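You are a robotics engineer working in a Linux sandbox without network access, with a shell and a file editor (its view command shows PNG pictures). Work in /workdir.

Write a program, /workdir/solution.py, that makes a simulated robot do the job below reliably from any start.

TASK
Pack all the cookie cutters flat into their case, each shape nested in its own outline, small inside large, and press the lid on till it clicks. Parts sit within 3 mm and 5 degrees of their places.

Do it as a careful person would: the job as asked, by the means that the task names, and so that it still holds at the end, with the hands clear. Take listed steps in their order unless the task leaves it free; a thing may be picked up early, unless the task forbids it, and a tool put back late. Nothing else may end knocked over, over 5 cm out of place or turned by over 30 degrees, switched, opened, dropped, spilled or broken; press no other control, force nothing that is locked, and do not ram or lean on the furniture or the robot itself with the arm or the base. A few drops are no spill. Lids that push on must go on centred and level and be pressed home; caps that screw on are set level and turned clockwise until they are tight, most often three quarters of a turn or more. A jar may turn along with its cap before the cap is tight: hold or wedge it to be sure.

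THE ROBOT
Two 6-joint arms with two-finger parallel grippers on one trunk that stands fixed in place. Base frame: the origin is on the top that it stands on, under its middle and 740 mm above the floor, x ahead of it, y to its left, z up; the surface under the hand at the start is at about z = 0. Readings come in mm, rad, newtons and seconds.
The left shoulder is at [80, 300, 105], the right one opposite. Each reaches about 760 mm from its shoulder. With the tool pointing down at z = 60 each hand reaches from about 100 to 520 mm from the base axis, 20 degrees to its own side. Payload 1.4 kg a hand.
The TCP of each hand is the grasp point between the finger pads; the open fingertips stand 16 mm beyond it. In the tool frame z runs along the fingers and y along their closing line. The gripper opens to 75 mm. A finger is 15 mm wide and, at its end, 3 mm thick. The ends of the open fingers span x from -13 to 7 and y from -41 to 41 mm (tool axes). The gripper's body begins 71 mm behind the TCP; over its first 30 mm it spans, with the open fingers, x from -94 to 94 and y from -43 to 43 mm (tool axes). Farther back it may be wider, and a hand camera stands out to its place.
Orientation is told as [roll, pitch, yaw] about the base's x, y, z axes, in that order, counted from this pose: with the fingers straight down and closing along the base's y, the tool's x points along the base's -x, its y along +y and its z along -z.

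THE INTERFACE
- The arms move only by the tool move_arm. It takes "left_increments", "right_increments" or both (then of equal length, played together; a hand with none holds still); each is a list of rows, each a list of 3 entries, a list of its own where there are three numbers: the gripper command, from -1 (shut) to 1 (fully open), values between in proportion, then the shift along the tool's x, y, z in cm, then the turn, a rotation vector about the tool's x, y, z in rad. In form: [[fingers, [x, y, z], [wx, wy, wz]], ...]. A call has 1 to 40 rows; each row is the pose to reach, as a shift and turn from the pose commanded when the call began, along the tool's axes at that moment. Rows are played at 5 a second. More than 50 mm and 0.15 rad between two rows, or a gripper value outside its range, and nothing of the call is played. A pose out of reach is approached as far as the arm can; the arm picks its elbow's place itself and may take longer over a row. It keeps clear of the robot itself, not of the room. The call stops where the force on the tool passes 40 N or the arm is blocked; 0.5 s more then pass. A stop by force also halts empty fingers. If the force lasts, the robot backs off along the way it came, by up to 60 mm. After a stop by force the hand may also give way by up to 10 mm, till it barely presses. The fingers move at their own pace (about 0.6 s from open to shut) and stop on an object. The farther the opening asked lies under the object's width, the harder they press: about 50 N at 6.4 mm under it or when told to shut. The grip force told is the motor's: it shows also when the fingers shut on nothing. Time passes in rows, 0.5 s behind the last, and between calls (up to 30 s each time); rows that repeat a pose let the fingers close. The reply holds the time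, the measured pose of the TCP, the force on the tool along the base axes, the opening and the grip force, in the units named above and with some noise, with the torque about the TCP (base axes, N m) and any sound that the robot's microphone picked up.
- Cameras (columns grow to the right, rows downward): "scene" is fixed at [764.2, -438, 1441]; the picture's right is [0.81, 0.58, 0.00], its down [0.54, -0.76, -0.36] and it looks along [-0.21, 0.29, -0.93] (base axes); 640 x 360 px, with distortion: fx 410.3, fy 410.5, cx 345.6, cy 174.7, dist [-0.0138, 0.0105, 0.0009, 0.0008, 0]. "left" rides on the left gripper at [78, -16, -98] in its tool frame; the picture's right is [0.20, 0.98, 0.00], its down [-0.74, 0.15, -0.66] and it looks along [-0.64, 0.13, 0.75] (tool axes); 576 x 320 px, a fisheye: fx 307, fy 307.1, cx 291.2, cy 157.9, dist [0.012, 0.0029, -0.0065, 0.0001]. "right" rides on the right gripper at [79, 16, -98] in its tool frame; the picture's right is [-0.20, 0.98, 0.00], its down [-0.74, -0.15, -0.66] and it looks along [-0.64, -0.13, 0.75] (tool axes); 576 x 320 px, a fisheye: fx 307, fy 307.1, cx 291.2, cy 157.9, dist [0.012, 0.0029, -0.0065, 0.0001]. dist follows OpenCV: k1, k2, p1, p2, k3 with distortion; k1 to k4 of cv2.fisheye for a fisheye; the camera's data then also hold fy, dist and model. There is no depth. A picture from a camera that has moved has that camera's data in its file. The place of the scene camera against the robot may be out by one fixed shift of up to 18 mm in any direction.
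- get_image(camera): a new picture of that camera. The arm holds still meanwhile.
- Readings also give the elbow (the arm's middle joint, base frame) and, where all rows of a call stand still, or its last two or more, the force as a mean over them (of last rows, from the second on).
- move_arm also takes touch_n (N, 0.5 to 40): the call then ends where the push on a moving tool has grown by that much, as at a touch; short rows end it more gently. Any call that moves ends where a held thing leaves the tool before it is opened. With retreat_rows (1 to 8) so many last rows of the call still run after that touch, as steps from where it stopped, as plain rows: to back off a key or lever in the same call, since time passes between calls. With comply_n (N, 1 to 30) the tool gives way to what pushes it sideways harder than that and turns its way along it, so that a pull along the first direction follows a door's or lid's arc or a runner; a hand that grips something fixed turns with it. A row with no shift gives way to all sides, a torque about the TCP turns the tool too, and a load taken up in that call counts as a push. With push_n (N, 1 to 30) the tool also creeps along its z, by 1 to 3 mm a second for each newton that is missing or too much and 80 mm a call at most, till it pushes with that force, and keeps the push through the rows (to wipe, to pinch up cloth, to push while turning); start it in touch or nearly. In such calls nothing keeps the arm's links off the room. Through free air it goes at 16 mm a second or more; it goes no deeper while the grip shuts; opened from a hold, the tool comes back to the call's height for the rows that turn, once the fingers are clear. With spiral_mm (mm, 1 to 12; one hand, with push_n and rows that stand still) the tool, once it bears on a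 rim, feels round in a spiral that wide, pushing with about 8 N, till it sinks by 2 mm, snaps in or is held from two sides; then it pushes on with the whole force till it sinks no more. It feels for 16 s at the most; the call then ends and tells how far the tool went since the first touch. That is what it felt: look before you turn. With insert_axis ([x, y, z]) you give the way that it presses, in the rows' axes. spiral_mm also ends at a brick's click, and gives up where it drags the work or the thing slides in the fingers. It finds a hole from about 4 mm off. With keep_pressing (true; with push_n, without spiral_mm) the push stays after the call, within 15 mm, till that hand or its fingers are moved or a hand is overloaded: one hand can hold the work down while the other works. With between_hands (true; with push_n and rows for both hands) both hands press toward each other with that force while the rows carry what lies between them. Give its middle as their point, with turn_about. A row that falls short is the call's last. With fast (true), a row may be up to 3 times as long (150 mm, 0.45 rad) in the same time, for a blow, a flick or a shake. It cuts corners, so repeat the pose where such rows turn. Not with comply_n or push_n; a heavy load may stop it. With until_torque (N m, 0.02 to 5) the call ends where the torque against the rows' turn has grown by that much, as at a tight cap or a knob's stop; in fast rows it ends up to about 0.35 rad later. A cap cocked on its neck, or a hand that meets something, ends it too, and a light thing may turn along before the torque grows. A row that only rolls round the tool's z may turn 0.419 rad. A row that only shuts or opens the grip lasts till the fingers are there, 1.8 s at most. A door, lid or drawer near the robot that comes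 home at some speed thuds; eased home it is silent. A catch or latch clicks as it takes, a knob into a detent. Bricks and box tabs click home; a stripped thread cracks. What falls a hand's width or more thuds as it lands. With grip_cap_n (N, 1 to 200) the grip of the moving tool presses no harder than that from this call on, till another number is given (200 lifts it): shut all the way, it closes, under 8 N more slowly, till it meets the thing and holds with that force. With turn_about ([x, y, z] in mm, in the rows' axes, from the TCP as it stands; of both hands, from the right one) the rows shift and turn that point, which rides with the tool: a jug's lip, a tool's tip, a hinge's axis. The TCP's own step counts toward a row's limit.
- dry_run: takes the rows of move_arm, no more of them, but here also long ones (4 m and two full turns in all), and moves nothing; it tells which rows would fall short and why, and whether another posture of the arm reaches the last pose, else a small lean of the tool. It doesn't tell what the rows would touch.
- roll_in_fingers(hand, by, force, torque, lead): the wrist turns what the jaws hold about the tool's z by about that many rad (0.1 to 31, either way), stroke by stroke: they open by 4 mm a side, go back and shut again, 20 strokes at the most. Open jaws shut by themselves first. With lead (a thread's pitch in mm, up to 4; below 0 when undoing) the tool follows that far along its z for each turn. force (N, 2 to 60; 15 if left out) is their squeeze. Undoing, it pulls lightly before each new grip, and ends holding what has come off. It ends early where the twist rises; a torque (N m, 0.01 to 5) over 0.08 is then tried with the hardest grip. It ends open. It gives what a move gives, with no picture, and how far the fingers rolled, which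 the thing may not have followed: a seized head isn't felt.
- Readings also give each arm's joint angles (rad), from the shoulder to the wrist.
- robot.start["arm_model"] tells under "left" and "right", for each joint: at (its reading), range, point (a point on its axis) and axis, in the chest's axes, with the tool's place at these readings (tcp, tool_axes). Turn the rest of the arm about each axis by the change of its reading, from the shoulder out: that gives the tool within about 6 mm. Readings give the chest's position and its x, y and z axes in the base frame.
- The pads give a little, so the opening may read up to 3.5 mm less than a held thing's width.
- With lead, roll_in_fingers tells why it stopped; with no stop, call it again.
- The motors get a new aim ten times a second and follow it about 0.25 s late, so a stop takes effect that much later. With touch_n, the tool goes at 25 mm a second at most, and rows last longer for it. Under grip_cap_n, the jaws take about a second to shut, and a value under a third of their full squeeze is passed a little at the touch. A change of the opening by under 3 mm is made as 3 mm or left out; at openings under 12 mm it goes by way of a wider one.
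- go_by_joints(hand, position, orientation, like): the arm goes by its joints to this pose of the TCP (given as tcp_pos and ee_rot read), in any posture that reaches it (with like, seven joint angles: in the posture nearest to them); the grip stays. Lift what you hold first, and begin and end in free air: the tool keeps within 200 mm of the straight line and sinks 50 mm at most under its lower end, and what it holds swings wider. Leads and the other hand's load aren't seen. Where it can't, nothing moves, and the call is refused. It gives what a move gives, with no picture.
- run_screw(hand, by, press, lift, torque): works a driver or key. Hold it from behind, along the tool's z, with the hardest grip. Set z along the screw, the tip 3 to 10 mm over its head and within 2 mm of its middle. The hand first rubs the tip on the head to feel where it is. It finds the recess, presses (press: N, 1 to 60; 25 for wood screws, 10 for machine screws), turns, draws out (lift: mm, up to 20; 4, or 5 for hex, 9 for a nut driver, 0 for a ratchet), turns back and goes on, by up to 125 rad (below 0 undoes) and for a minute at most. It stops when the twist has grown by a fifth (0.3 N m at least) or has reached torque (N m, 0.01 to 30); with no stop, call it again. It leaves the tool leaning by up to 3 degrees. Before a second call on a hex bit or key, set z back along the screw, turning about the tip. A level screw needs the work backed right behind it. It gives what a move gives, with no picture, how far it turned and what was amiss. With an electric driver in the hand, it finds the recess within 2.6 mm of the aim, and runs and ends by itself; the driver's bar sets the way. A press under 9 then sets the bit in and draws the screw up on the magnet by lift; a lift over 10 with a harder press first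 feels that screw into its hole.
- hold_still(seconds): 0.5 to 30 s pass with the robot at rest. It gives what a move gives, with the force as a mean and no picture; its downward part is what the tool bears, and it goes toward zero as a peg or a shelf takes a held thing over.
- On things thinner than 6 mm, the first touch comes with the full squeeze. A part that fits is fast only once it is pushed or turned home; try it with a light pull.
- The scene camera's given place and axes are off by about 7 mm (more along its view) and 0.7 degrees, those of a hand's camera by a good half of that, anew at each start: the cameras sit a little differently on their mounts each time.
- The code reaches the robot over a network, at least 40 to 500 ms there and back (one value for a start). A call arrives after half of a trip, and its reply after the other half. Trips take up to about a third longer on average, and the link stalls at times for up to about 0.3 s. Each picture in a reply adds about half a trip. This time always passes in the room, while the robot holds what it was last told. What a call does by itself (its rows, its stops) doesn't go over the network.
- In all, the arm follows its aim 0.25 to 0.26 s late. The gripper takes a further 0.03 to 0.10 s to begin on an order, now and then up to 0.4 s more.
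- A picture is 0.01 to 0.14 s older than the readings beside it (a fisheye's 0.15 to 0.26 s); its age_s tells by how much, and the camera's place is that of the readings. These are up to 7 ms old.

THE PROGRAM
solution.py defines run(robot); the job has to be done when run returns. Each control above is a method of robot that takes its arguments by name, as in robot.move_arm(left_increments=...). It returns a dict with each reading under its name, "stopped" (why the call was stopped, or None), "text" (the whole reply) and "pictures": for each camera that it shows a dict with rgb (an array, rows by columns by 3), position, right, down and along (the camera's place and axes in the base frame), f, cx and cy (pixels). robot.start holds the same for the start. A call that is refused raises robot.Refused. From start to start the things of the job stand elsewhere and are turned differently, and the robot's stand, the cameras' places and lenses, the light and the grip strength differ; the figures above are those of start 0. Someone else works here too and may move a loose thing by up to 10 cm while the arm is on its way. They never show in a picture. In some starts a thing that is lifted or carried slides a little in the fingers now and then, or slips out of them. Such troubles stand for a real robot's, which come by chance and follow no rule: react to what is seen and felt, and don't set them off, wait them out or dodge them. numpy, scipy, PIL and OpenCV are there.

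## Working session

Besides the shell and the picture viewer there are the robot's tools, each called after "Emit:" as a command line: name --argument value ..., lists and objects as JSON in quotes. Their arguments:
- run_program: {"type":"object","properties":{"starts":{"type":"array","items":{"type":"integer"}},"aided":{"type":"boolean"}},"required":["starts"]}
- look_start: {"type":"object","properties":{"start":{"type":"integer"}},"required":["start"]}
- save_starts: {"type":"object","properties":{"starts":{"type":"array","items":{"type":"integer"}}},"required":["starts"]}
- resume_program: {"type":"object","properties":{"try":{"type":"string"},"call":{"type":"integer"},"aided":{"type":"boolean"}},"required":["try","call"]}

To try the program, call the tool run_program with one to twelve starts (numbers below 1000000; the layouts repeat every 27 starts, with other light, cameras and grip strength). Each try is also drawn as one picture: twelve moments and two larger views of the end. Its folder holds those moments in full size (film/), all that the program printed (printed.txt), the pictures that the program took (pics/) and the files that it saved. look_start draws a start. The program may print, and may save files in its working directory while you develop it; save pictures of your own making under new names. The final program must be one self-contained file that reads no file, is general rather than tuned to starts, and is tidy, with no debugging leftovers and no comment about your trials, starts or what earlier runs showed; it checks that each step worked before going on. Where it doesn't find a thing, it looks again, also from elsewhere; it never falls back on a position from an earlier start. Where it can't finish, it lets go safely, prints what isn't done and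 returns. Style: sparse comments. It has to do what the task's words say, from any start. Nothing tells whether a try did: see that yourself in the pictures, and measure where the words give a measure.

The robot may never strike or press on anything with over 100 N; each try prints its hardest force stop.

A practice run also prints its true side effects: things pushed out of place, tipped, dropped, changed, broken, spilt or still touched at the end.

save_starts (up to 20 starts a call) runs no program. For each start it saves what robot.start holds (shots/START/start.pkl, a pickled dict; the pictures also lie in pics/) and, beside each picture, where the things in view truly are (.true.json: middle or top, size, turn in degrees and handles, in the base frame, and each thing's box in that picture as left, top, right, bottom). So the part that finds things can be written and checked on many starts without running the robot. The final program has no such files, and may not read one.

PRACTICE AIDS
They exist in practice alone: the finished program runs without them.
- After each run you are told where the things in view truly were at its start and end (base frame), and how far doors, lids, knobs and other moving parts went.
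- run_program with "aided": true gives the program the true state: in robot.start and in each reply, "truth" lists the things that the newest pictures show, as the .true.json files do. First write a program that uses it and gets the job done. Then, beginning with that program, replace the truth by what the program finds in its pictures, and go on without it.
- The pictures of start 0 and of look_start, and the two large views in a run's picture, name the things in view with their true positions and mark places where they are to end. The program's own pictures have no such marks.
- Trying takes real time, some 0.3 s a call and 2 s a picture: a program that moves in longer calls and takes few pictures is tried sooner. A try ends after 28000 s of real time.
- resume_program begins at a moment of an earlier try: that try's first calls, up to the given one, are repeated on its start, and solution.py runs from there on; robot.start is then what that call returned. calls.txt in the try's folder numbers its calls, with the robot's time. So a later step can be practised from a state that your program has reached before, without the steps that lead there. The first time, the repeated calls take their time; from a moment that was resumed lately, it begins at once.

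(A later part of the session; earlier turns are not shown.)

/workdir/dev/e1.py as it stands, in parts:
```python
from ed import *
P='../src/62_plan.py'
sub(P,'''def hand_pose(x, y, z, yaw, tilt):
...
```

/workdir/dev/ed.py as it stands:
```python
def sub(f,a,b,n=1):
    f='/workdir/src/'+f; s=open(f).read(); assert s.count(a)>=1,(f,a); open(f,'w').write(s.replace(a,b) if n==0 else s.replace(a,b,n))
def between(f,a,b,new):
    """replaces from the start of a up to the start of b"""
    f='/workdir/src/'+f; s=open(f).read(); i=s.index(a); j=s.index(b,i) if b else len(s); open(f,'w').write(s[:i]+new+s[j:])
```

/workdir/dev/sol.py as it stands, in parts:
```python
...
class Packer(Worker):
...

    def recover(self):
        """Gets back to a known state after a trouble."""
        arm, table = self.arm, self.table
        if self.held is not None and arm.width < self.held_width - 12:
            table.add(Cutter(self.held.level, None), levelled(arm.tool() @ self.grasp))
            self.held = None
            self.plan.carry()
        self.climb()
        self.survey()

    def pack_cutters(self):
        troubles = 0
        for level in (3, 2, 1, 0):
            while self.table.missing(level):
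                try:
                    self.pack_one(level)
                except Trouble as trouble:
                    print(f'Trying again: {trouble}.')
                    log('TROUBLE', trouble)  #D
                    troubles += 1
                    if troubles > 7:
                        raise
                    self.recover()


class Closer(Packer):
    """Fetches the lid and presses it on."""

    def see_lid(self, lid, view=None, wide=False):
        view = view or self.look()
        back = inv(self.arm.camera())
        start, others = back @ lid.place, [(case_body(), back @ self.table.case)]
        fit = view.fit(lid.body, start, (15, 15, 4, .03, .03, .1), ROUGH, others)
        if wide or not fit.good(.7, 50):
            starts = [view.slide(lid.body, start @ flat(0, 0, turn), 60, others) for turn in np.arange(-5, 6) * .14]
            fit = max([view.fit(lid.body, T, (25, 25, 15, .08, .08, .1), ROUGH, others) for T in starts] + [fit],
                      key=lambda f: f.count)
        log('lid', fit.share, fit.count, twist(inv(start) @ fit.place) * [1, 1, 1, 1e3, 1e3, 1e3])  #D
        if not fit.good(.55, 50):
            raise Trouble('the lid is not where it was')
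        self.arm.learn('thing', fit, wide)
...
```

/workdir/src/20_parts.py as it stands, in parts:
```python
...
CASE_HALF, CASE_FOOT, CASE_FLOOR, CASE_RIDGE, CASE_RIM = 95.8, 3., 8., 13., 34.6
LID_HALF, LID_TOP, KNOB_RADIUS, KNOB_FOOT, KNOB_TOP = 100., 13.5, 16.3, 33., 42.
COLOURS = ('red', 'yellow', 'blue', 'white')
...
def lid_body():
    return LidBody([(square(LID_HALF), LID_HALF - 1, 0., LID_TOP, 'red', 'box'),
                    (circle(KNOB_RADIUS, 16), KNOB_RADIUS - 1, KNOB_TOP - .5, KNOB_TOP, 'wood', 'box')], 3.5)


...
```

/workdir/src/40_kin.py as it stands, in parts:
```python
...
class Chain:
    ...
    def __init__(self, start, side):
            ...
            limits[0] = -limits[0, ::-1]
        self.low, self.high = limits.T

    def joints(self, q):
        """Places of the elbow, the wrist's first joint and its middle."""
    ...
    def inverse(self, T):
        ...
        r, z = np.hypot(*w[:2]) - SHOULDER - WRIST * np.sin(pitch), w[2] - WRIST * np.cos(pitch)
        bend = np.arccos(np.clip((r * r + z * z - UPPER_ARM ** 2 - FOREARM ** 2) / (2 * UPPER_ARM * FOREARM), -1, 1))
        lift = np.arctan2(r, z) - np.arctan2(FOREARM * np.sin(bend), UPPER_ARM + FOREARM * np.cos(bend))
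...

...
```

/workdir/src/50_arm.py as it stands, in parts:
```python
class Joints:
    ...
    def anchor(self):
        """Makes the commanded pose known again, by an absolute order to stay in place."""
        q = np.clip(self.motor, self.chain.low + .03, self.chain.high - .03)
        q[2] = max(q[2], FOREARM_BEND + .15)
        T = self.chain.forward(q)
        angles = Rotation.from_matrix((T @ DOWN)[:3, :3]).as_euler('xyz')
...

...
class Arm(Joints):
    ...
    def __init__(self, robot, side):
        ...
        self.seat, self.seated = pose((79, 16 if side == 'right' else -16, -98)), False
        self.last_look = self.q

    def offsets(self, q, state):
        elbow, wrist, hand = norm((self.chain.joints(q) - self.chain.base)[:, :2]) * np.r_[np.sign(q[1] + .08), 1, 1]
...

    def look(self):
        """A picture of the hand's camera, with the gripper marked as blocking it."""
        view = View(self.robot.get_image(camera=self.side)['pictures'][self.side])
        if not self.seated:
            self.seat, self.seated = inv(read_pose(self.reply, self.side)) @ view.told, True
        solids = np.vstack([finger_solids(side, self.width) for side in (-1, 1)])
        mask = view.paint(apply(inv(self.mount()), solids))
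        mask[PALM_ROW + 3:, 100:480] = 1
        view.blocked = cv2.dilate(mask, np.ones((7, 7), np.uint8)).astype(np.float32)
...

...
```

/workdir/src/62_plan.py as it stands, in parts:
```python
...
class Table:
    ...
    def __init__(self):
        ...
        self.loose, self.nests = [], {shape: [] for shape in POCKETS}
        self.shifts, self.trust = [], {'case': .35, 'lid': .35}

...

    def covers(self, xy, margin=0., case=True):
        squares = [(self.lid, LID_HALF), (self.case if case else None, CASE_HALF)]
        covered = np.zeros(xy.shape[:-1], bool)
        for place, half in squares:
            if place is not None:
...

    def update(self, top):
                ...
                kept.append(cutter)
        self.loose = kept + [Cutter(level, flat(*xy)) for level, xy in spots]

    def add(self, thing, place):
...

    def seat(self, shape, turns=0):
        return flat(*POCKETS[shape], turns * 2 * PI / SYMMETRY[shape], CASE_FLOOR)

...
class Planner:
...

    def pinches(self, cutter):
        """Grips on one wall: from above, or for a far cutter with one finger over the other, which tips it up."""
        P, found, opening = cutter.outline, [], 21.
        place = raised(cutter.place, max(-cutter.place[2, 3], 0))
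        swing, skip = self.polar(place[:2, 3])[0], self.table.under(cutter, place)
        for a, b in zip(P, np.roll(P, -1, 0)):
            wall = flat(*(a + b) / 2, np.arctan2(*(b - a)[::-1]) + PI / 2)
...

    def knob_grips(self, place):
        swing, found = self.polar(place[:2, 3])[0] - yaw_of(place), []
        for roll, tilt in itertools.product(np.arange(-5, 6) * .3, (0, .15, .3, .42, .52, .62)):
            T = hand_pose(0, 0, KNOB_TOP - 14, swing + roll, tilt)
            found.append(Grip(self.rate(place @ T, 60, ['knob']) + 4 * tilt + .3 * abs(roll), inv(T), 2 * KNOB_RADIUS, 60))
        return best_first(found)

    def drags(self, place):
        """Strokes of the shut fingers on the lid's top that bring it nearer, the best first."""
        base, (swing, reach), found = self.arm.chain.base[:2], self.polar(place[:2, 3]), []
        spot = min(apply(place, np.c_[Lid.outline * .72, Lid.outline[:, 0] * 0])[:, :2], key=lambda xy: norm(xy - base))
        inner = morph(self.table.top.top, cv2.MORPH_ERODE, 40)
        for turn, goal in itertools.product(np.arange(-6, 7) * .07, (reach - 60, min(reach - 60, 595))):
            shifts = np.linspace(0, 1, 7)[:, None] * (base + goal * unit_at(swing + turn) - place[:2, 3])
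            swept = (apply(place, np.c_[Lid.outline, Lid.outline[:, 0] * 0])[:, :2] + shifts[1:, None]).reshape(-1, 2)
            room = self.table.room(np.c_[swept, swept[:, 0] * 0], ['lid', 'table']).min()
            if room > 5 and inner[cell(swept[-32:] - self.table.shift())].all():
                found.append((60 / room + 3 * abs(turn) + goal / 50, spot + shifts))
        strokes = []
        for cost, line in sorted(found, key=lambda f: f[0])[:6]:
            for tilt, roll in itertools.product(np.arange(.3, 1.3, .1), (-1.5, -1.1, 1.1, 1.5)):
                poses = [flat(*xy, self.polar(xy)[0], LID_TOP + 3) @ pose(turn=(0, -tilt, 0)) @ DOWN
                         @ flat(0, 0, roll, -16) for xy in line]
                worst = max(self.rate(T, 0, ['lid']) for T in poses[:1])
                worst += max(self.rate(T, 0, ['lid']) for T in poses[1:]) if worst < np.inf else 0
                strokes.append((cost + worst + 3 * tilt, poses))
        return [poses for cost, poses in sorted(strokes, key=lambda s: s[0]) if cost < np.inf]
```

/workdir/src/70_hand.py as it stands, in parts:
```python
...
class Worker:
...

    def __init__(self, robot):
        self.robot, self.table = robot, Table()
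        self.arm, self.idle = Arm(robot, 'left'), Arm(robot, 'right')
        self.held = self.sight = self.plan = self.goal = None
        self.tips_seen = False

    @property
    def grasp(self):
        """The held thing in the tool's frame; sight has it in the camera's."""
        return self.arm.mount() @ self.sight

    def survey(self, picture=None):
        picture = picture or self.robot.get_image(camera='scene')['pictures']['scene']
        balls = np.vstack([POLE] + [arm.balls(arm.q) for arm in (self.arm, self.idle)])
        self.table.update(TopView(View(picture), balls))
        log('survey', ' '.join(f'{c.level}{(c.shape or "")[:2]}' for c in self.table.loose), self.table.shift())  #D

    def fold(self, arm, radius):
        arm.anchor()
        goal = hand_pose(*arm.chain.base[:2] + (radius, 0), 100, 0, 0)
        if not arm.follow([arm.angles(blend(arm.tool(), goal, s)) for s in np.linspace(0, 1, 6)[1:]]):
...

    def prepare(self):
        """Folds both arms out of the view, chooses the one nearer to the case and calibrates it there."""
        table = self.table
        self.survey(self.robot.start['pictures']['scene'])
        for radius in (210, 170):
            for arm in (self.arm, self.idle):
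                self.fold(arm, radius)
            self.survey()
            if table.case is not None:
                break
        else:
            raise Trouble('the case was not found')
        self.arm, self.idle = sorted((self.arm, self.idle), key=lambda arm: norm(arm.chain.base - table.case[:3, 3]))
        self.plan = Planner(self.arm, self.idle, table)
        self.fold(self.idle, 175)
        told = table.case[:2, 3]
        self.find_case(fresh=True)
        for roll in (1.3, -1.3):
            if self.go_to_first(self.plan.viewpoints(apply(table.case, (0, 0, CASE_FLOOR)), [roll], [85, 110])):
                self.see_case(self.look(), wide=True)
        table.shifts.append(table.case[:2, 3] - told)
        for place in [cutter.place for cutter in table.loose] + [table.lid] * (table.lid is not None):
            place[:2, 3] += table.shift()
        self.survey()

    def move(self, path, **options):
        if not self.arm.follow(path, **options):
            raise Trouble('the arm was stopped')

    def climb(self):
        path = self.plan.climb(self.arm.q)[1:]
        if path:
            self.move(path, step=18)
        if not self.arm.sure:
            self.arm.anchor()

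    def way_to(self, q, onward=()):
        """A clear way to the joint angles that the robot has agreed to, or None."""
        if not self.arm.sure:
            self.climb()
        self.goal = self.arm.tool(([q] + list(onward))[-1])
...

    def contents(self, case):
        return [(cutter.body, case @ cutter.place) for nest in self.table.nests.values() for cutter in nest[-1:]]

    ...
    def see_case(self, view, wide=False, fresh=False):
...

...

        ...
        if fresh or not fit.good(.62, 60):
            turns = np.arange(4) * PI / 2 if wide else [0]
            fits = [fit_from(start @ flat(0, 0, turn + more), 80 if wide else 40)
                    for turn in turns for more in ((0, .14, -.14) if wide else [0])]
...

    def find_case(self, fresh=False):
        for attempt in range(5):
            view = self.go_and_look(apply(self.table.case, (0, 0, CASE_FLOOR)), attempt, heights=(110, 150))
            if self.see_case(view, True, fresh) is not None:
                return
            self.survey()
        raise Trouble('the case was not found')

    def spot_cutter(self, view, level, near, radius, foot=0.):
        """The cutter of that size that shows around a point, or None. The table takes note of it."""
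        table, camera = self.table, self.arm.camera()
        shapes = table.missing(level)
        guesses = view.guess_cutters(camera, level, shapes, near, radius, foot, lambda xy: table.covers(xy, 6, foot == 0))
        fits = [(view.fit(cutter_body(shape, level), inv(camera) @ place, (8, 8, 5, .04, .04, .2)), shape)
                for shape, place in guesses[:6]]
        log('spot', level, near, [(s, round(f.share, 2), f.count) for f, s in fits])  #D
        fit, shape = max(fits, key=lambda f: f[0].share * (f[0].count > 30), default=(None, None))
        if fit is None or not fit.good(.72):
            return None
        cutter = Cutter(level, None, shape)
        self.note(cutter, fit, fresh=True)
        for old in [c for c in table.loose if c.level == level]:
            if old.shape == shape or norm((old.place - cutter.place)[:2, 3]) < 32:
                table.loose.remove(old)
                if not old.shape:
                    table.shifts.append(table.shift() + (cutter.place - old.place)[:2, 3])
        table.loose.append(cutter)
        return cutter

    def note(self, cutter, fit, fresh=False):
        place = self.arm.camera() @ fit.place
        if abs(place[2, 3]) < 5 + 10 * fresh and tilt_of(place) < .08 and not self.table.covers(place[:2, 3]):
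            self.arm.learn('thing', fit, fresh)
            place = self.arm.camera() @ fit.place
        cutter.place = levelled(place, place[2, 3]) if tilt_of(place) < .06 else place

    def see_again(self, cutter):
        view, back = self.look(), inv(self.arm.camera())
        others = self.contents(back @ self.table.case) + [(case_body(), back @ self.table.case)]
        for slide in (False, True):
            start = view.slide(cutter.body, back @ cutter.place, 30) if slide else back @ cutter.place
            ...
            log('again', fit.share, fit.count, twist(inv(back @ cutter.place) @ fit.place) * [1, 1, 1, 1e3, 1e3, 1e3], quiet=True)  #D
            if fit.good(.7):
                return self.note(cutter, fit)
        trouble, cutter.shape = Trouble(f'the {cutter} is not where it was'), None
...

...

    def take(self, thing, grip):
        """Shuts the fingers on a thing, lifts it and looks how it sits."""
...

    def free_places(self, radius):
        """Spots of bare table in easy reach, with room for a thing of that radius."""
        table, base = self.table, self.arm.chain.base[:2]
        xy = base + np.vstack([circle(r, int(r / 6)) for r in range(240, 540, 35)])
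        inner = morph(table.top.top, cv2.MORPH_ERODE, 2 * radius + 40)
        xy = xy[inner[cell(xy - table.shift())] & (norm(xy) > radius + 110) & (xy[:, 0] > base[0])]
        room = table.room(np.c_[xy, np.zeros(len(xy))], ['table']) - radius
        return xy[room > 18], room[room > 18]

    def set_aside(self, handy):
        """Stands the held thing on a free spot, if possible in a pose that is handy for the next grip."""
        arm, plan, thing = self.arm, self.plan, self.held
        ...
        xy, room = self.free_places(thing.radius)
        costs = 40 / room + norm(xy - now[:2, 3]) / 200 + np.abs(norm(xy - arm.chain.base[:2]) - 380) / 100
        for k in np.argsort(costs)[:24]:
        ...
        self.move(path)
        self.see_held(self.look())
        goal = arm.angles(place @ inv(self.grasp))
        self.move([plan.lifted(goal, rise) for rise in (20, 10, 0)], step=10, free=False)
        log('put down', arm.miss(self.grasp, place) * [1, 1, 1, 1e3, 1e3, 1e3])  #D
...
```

View /tmp/a.png

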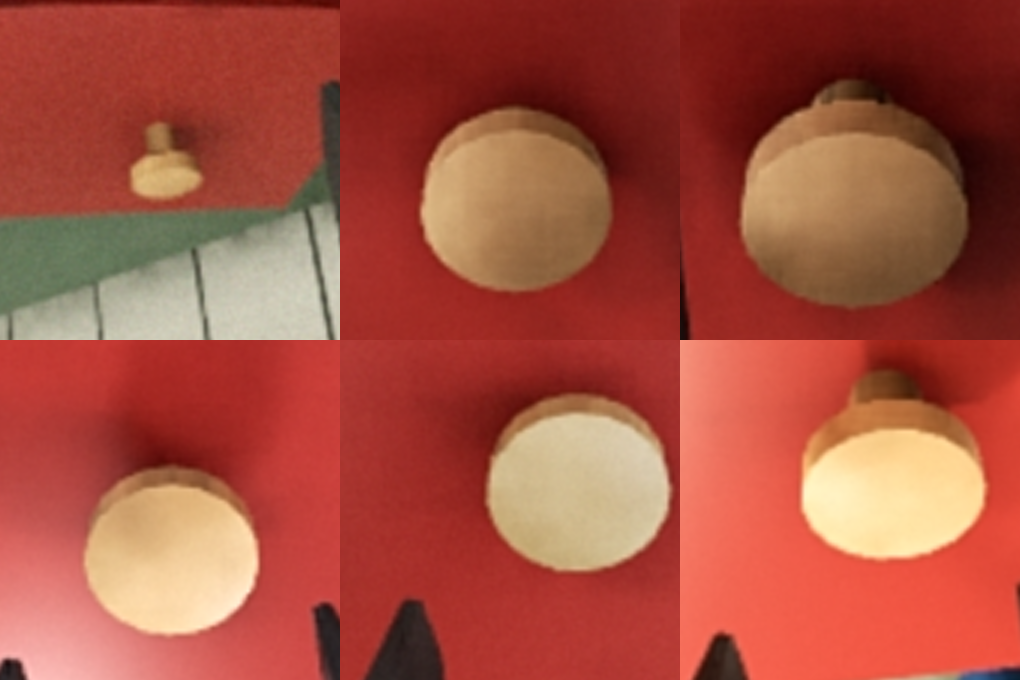

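```bash
cd /workdir/dev; cat > t28.py <<'E'
from replay import *
from tv import grid,crop,canvas,dots
import sol
from sol import *
ims=[]
body=LidBody([(square(LID_HALF), LID_HALF - 1, 0., LID_TOP, 'red', 'box'),(circle(KNOB_RADIUS, 16), KNOB_RADIUS - 1, 34, KNOB_TOP, 'wood', 'box'),(circle(6., 12), 5, LID_TOP, 34, 'wood', 'box')], 3.5)
for run,n in (('016_start3',21),('016_start24',27),('015_start28',84)):
    m,W,views=until(run,n)
    v=views[-1]; tr=[t for t in Replay(run).L[v.n-1]['r']['truth'] if 'lid' in t['name']][0]
    place=W.table.lid if W.table.lid is not None and n<60 else flat(*tr['centre'][:2],np.radians(tr['yaw']),tr['centre'][2]-21)
    T=inv(v.cam)@place
    T=v.slide(lid_body(),T,40); f=v.fit(lid_body(),T,(15,15,15,.05,.05,.1),ROUGH); T=f.place
    g=v.fit(body,T,(15,15,15,.05,.05,.1),ROUGH); print(f.share,f.count,g.share,g.count,twist(inv(T)@g.place))
    uv=v.pixel(apply(T,(0,0,30))); sc=10 if n==21 else 4
    ims.append(crop(dots(canvas(v,sc),v.samples(body,T)[1],(255,255,0),sc,24),uv,200,sc))
grid(ims,3)
E
python3 t28.py
```

```text
0.9452054794520548 207 0.902127659574468 212 [-0.  0.  0. -0.  0. -0.]
0.993006993006993 142 0.9056603773584906 144 [-0. -0. -0.  0. -0.  0.]
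0.8581560283687943 121 0.7707006369426752 121 [-0.2 -0.  -0.   0.  -0.   0. ]
```

View /tmp/a.png

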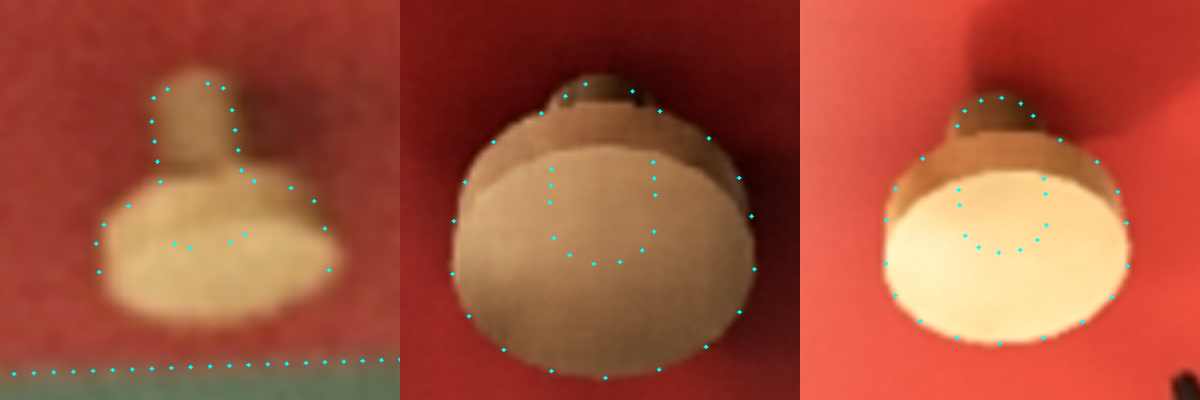

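```bash
cd /workdir/dev; cp -r ../src ../src_bak_016; cat > e2.py <<'E'
from ed import *
sub('20_parts.py','KNOB_FOOT, KNOB_TOP = 100., 13.5, 16.3, 33., 42.','KNOB_FOOT, KNOB_TOP = 100., 13.5, 16.2, 34., 42.')
sub('20_parts.py','(circle(KNOB_RADIUS, 16), KNOB_RADIUS - 1, KNOB_TOP - .5, KNOB_TOP,','(circle(KNOB_RADIUS), KNOB_RADIUS - 1, KNOB_FOOT, KNOB_TOP,')
K='40_kin.py'
sub(K,'''        self.low, self.high = limits.T
''','''        self.low, self.high = limits.T
        self.low[2] = FOREARM_BEND + .1
''')
sub(K,'(2 * UPPER_ARM * FOREARM), -1, 1))','(2 * UPPER_ARM * FOREARM), -1, .989))')
A='50_arm.py'
sub(A,'''        q = np.clip(self.motor, self.chain.low + .03, self.chain.high - .03)
        q[2] = max(q[2], FOREARM_BEND + .15)
''','''        q = np.clip(self.motor, self.chain.low + [.03, .03, .05, .03, .03, .03], self.chain.high - .03)
''')
sub(A,'''        self.last_look = self.q

    def offsets''','''        self.last_look, self.tips_seen = self.q, False

    def offsets''')
P='62_plan.py'
sub(P,'''        self.shifts, self.trust = [], {'case': .35, 'lid': .35}''','''        self.shifts, self.trust, self.empty_spots = [], {'case': .35, 'lid': .35}, []''')
sub(P,'''        self.loose = kept + [Cutter(level, flat(*xy)) for level, xy in spots]''','''        self.loose = kept + [Cutter(level, flat(*xy)) for level, xy in spots
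                             if not any(c.level == level and norm(c.place[:2, 3] - xy) < 25 for c in self.empty_spots)]''')
sub(P,'''    def covers(self, xy, margin=0., case=True):
        squares = [(self.lid, LID_HALF), (self.case if case else None, CASE_HALF)]
        covered = np.zeros(xy.shape[:-1], bool)
        for place, half in squares:''','''    def covers(self, xy, margin=0.):
        covered = np.zeros(xy.shape[:-1], bool)
        for place, half in ((self.lid, LID_HALF), (self.case, CASE_HALF)):''')
sub(P,'''    def seat(self, shape, turns=0):''','''    def due(self, cutter):
        """Whether all the smaller ones of its shape are packed."""
        return all(cutter.shape not in self.missing(level) for level in range(cutter.level + 1, 4))

    def seat(self, shape, turns=0):''')
sub(P,'''        place = raised(cutter.place, max(-cutter.place[2, 3], 0))
        swing, skip = self.polar(place[:2, 3])[0], self.table.under(cutter, place)
''','''        place = self.hopeful(cutter.place)
        swing, skip = self.polar(place[:2, 3])[0], self.table.under(cutter, place)
''')
sub(P,'''    def pinches(self, cutter):''','''    def hopeful(self, place):
        """Far things get the benefit of the doubt until they are seen from close by."""
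        swing, reach = self.polar(place[:2, 3])
        return pose(np.r_[-7 * ramp(reach, 700, 760) * unit_at(swing), max(-place[2, 3], 0)]) @ place

    def pinches(self, cutter):''')
between(P,'    def knob_grips',None,'''    def knob_grips(self, place):
        swing, found = self.polar(place[:2, 3])[0] - yaw_of(place), []
        for roll, tilt in itertools.product(np.arange(-5, 6) * .3, (0, .15, .3, .42, .52, .62, .72, .8)):
            T = hand_pose(0, 0, KNOB_FOOT + 3, swing + roll, tilt) @ pose((0, 0, 8 - 4 * tilt))
            cost = self.rate(place @ T, 60, ['knob'], .07) + 4 * tilt + .3 * abs(roll)
            found.append(Grip(cost, inv(T), 2 * KNOB_RADIUS, 60))
        return best_first(found)

    def knob_pinches(self, place):
        """Grips on the rim of a far knob, with one finger over it and the other under it."""
        swing, found = self.polar(place[:2, 3])[0] - yaw_of(place), []
        for tilt, side, turn in itertools.product((1.15, 1.2, 1.24, 1.27), (-1, 1), (0, -.1, .1)):
            T = flat(0, 0, swing + turn) @ pose((-8, 0, KNOB_FOOT + 2.5), (0, -tilt, 0)) @ DOWN @ flat(0, 0, side * PI / 2, -16)
            cost = self.rate(self.hopeful(place) @ T, 32, ['knob'], .025) - 2 * tilt
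            found.append(Grip(cost, inv(T), KNOB_TOP - KNOB_FOOT, 32, run_up=20.))
        return best_first(found)

    def lane(self, place, grip, home):
        """Poses of the tool that slide the pinched lid toward home, or None."""
        base, (swing, reach), found = self.arm.chain.base[:2], self.polar(place[:2, 3]), []
        outline = np.c_[Lid.outline, np.zeros(len(Lid.outline))]
        least = min(self.table.room(apply(place, outline), ['lid', 'table']).min() - 2, 14)
        allowed = self.overhang(apply(place, outline)) + 5
        for turn, radius in itertools.product(np.arange(-12, 13) * .06, np.arange(reach - 30, 450, -30)):
            places = [flat(*base + (reach + s * (radius - reach)) * unit_at(swing + s * turn), yaw_of(place) + s * turn)
                      for s in np.linspace(0, 1, 9)[1:]]
            swept, left = np.vstack([apply(T, outline) for T in places]), norm(places[-1][:2, 3] - home)
            room = self.table.room(swept, ['lid', 'table']).min()
            if room > least and self.overhang(swept) < allowed and left < norm(place[:2, 3] - home) - 20:
                found.append((60 / max(room, 5) + 2 * abs(turn) + max(left, 620) / 20 - radius / 100, places))
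        for _, places in sorted(found, key=lambda f: f[0]):
            poses = [T @ inv(grip.shut) for T in places]
            if all(self.rate(T, grip.width, ['lid'], 0) < np.inf for T in poses):
                return poses
        return None
''')
H='70_hand.py'
between(H,'    def __init__(self, robot):','    def fold(','''    def __init__(self, robot):
        self.robot, self.table = robot, Table()
        self.arm, self.idle = Arm(robot, 'left'), Arm(robot, 'right')
        self.main = self.plan = self.goal = self.held = self.sight = None
        self.held_width = self.attempts = 0

    @property
    def grasp(self):
        """The held thing in the tool's frame; sight has it in the camera's."""
        return self.arm.mount() @ self.sight

    def survey(self, picture=None):
        picture = picture or self.robot.get_image(camera='scene')['pictures']['scene']
        balls = np.vstack([POLE] + [arm.balls(arm.q) for arm in (self.arm, self.idle)])
        self.table.update(TopView(View(picture), balls))
        if isinstance(self.held, Lid):
            self.table.lid = None
        log('survey', ' '.join(f'{c.level}{(c.shape or "")[:2]}' for c in self.table.loose), self.table.shift())  #D

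''')
between(H,'    def prepare(self):','    def move(self','''    def prepare(self):
        """Folds both arms out of the view, chooses the one nearer to the case and calibrates it there."""
        table = self.table
        if self.main is None:
            self.survey(self.robot.start['pictures']['scene'])
            for radius in (210, 170):
                for arm in (self.arm, self.idle):
                    self.fold(arm, radius)
                self.survey()
                if table.case is not None:
                    break
            else:
                raise Trouble('the case was not found')
            self.arm, self.idle = sorted((self.arm, self.idle), key=lambda arm: norm(arm.chain.base - table.case[:3, 3]))
            self.main = self.arm
            self.fold(self.idle, 175)
        told = table.case[:2, 3]
        self.calibrate()
        if norm(table.case[:2, 3] - told) < 45:
            table.shifts.append(table.case[:2, 3] - told)
        for place in [cutter.place for cutter in table.loose] + [table.lid] * (table.lid is not None):
            place[:2, 3] += table.shift()
        self.survey()

    def calibrate(self):
        """Looks at the case from three sides, which tells how the arm's readings are off."""
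        self.plan = Planner(self.arm, self.idle, self.table)
        self.find_case(fresh=True)
        for roll in (1.3, -1.3):
            if self.go_to_first(self.plan.viewpoints(apply(self.table.case, (0, 0, CASE_FLOOR)), [roll], [85, 110])):
                self.see_case(self.look(), wide=True)

    def change_arms(self):
        if not self.go_to_first([hand_pose(*self.arm.chain.base[:2] + (radius, 0), 100, 0, 0) for radius in (175, 210)]):
            raise Trouble('the arm could not be folded')
        self.arm, self.idle = self.idle, self.arm
        for cutter in self.table.loose:
            cutter.shape = None
        self.calibrate()

    def nearer_to_idle(self, thing):
        at = thing.place[:2, 3]
        return self.arm is self.main and norm(at - self.idle.chain.base[:2]) < norm(at - self.arm.chain.base[:2])

''')
between(H,'    def look(self):','    def contents','''    def look(self):
        arm, view = self.arm, self.arm.look()
        if not arm.tips_seen and self.held is None and arm.width > 45:
            arm.tips_seen = arm.find_fingertips(view)
            log('tips', arm.tips_seen, arm.state[9:12])  #D
        return view

''')
sub(H,'''            turns = np.arange(4) * PI / 2 if wide else [0]
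''','''            turns = np.arange(4) * PI / 2 if wide and not any(self.table.nests.values()) else [0]
''')
between(H,'    def find_case(','    def note(','''    def find_case(self, fresh=False):
        for attempt in range(5):
            view = self.go_and_look(apply(self.table.case, (0, 0, CASE_FLOOR)), attempt, heights=(110, 150))
            if self.see_case(view, True, fresh) is not None:
                return
            self.go_to_first([hand_pose(*self.arm.chain.base[:2] + 200 * unit_at(attempt % 2 - .5), 110, 0, 0)])
            self.table.trust['case'] = .35
            self.survey()
        raise Trouble('the case was not found')

    def match_cutter(self, view, level, near, radius, foot):
        """The best fit and the shape of a cutter of that size that lies on the table or, with a foot over 0, on a thing."""
        table, camera = self.table, self.arm.camera()
        case = inv(camera) @ table.case
        others = self.contents(case) + [(case_body(), case)] if foot else []
        packed = [apply(table.case, c.place[:3, 3])[:2] for nest in table.nests.values() for c in nest if c.level == level]

        def covers(xy):
            if not foot:
                return table.covers(xy, 6)
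            return sum((norm(xy - at) < 34 - NEST_STEP * level for at in packed), ~table.covers(xy, 45)) > 0

        def best(starts, spread):
            fits = [(view.fit(cutter_body(shape, level), inv(camera) @ T, spread, others=others), shape) for shape, T in starts]
            return max(fits, key=lambda f: f[0].share * (f[0].count > 30), default=(Fit(None, 0, 0, None), None))

        guesses = view.guess_cutters(camera, level, table.missing(level), near, radius, foot, covers)
        fit, shape = best(guesses[:6], (8, 8, 5, .04, .04, .2))
        if guesses and not fit.good(.72):
            tilts = [pose(HEIGHT * UP + z * UP, np.r_[turn, 0]) @ pose(-HEIGHT * UP)
                     for z in (5, 18) for turn in np.vstack([[0, 0], circle(.33, 6)])]
            fit, shape = best([(shape, T @ tilt) for shape, T in guesses[:3] for tilt in tilts], (10, 10, 10, .2, .2, .2))
        log('spot', level, near, foot, shape, fit.share, fit.count)  #D
        return fit, shape

    def spot_cutter(self, view, level, near, radius):
        """The cutter of that size that shows around a point, or None. The table takes note of it."""
        table = self.table
        for foot in (0., CASE_RIDGE)[:1 + table.covers(near, radius)]:
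            fit, shape = self.match_cutter(view, level, near, radius, foot)
            if fit.good(.72):
                break
        else:
            return None
        cutter = Cutter(level, None, shape)
        self.note(cutter, fit, fresh=True)
        for old in [c for c in table.loose if c.level == level]:
            if old.shape == shape or norm((old.place - cutter.place)[:2, 3]) < 32:
                table.loose.remove(old)
                if not old.shape and not foot:
                    table.shifts.append(table.shift() + (cutter.place - old.place)[:2, 3])
        table.loose.append(cutter)
        return cutter

''')
sub(H,'''            if fit.good(.7):
                return self.note(cutter, fit)''','''            if fit.good(.62 if slide else .7):
                return self.note(cutter, fit)''')
between(H,'    def take(self','    def free_places','''    def holds(self):
        """Whether the thing is still in the fingers."""
        if self.held_width > 20 and self.arm.width < 8:
            return False
        try:
            self.see_held(self.look())
        except Trouble:
            return self.arm.width > 8
        return True

    def reach(self, thing, grips, see):
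        """Sets the open fingers about a thing, by the first grip that has a clear way; see measures its place anew."""
        arm, plan = self.arm, self.plan
        for grip in grips:
            goal = arm.angles(thing.place @ inv(grip.open) @ grip.back)
            path = self.way_to(plan.lifted(goal, 34), [goal])
            if path:
                break
        else:
            return None
        log('pick', str(thing), thing.place[:3, 3], 'cost', grip.cost, 'q', goal * 1000)  #D
        arm.opening = grip.opening
        self.move(path)
        see(thing)
        goal = arm.angles(thing.place @ inv(grip.open) @ grip.back)
        if arm.chain.margin(goal) < .018 or norm((arm.tool() - arm.tool(goal))[:2, 3]) > 30:
            raise Trouble(f'the {thing} is not where it was')
        if norm((arm.tool() - arm.tool(goal))[:2, 3]) > 8:
            self.move([plan.lifted(goal, 34)], step=12)
        self.move([plan.lifted(goal, rise) for rise in (28, 19, 10, 0)], step=12)
        see(thing)
        tolerance = np.array([2, 2, 1.2, .05, .05, 1 if thing.shape in ('round', 'lid') else .06])
        if grip.back[2, 3]:
            arm.trim(inv(grip.back) @ grip.open, thing.place, tolerance * [3, 1.5, 2, 2, 2, 2], 2)
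            self.move([arm.angles(thing.place @ inv(grip.open))], step=6, free=False)
        log('at grasp', arm.miss(grip.open, thing.place) * [1, 1, 1, 1e3, 1e3, 1e3])  #D
        arm.trim(grip.open, thing.place, tolerance)
        log('at grasp', arm.miss(grip.open, thing.place) * [1, 1, 1, 1e3, 1e3, 1e3])  #D
        if norm(arm.miss(grip.open, thing.place) / tolerance) > 3:
            self.back_off(grip)
            raise Trouble(f'the fingers did not get down beside the {thing}')
        return grip

    def back_off(self, grip):
        arm = self.arm
        arm.grip(grip.opening)
        if grip.back[2, 3]:
            self.move([arm.angles(arm.tool() @ grip.back)], step=6, free=False)

    def shut(self, thing, grip, force):
        self.arm.grip(0, grip_cap_n=force)
        log('take', str(thing), grip.width, self.arm.width)  #D
        if not max(grip.width - 7, grip.width / 2 - 1.5) < self.arm.width < grip.width + 5:
            self.back_off(grip)
            raise Trouble(f'the fingers missed the {thing}')

    def pick(self, thing, grips, see):
        """Takes a thing, lifts it and looks how it sits. False if there is no way to it."""
        arm, grip = self.arm, self.reach(thing, grips, see)
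        if grip is None:
            return False
        self.shut(thing, grip, 200. if thing.shape == 'lid' else 18.)
        self.held, self.sight, self.held_width, self.attempts = thing, inv(arm.mount()) @ grip.shut, arm.width, 0
        self.plan.carry(grip.shut, thing.outline)
        self.table.remove(thing)
        self.climb()
        self.see_held(self.look(), known=False)
        self.plan.carry(self.grasp, thing.outline)
        return True

    def let_go(self, rise=34.):
        arm, self.held = self.arm, None
        self.plan.carry()
        arm.grip(arm.width + 14)
        self.move([self.plan.lifted(arm.q, rise * s) for s in (.3, .6, 1)], step=12)

''')
between(H,'    def free_places','    def set_aside','''    def free_places(self, radius):
        """Spots of bare table in easy reach, with room for a thing of that radius."""
        table, base = self.table, self.main.chain.base[:2]
        xy = base + np.vstack([circle(r, int(r / 6)) for r in range(240, 580, 35)])
        inner = morph(table.top.top, cv2.MORPH_ERODE, 2 * radius + 40)
        xy = xy[inner[cell(xy - table.shift())] & (norm(xy) > radius + 110) & (xy[:, 0] > base[0])
                & (norm(xy - self.arm.chain.base[:2]) < 580) & (norm(xy - self.idle.tool()[:2, 3]) > radius + 130)]
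        room = table.room(np.c_[xy, np.zeros(len(xy))], ['table']) - radius
        return xy[room > 18], room[room > 18]

''')
sub(H,'np.abs(norm(xy - arm.chain.base[:2]) - 380) / 100','np.abs(norm(xy - self.main.chain.base[:2]) - 380) / 100')
sub(H,'''        self.see_held(self.look())
        goal = arm.angles(place @ inv(self.grasp))
''','''        if not self.holds():
            raise Trouble(f'the {thing} has slipped out')
        goal = arm.angles(place @ inv(self.grasp))
''')
open('/workdir/src/'+H,'a').write('''    def recover(self):
        """Gets back to a known state after a trouble."""
        arm, table, thing = self.arm, self.table, self.held
        if self.plan is None:
            return
        self.plan.shunned += [] if self.goal is None else [self.goal]
        if thing is not None:
            arm.grip(0)
            if not self.holds():
                print(f'The {thing} has slipped out of the fingers.')
                table.add(thing if thing.shape == 'lid' else Cutter(thing.level, None), levelled(arm.tool() @ self.grasp))
                self.held = None
                self.plan.carry()
        self.climb()
        self.survey()

    def persist(self, step, tries):
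        """Repeats a step that went wrong."""
        for attempt in range(tries):
            try:
                if attempt:
                    self.recover()
                return step()
            except (Trouble, self.robot.Refused) as trouble:
                log('TROUBLE', trouble)  #D
                if attempt == tries - 1:
                    raise Trouble(trouble)
                print(f'Trying again: {trouble}.')

    def let_go_safely(self):
        try:
            self.persist(lambda: self.held is None or self.set_aside(lambda place: True), 3)
        except Trouble:
            height = (self.arm.tool() @ self.grasp)[2, 3]
            self.arm.follow([self.plan.lifted(self.arm.q, -height * s) for s in (.3, .6, 1)], step=8, free=False)
            self.arm.grip(75)
            self.held = None
        if self.plan is not None:
            self.arm.follow(self.plan.climb(self.arm.q), step=18)


''')
E
python3 e2.py; tail -50 ../src/70_hand.py | head -16
```

```text
        if not self.holds():
            raise Trouble(f'the {thing} has slipped out')
        goal = arm.angles(place @ inv(self.grasp))
        self.move([plan.lifted(goal, rise) for rise in (20, 10, 0)], step=10, free=False)
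        log('put down', arm.miss(self.grasp, place) * [1, 1, 1, 1e3, 1e3, 1e3])  #D
        self.table.add(thing, levelled(arm.tool() @ self.grasp))
        self.let_go()


    def recover(self):
        """Gets back to a known state after a trouble."""
        arm, table, thing = self.arm, self.table, self.held
        if self.plan is None:
            return
        self.plan.shunned += [] if self.goal is None else [self.goal]
        if thing is not None:
```

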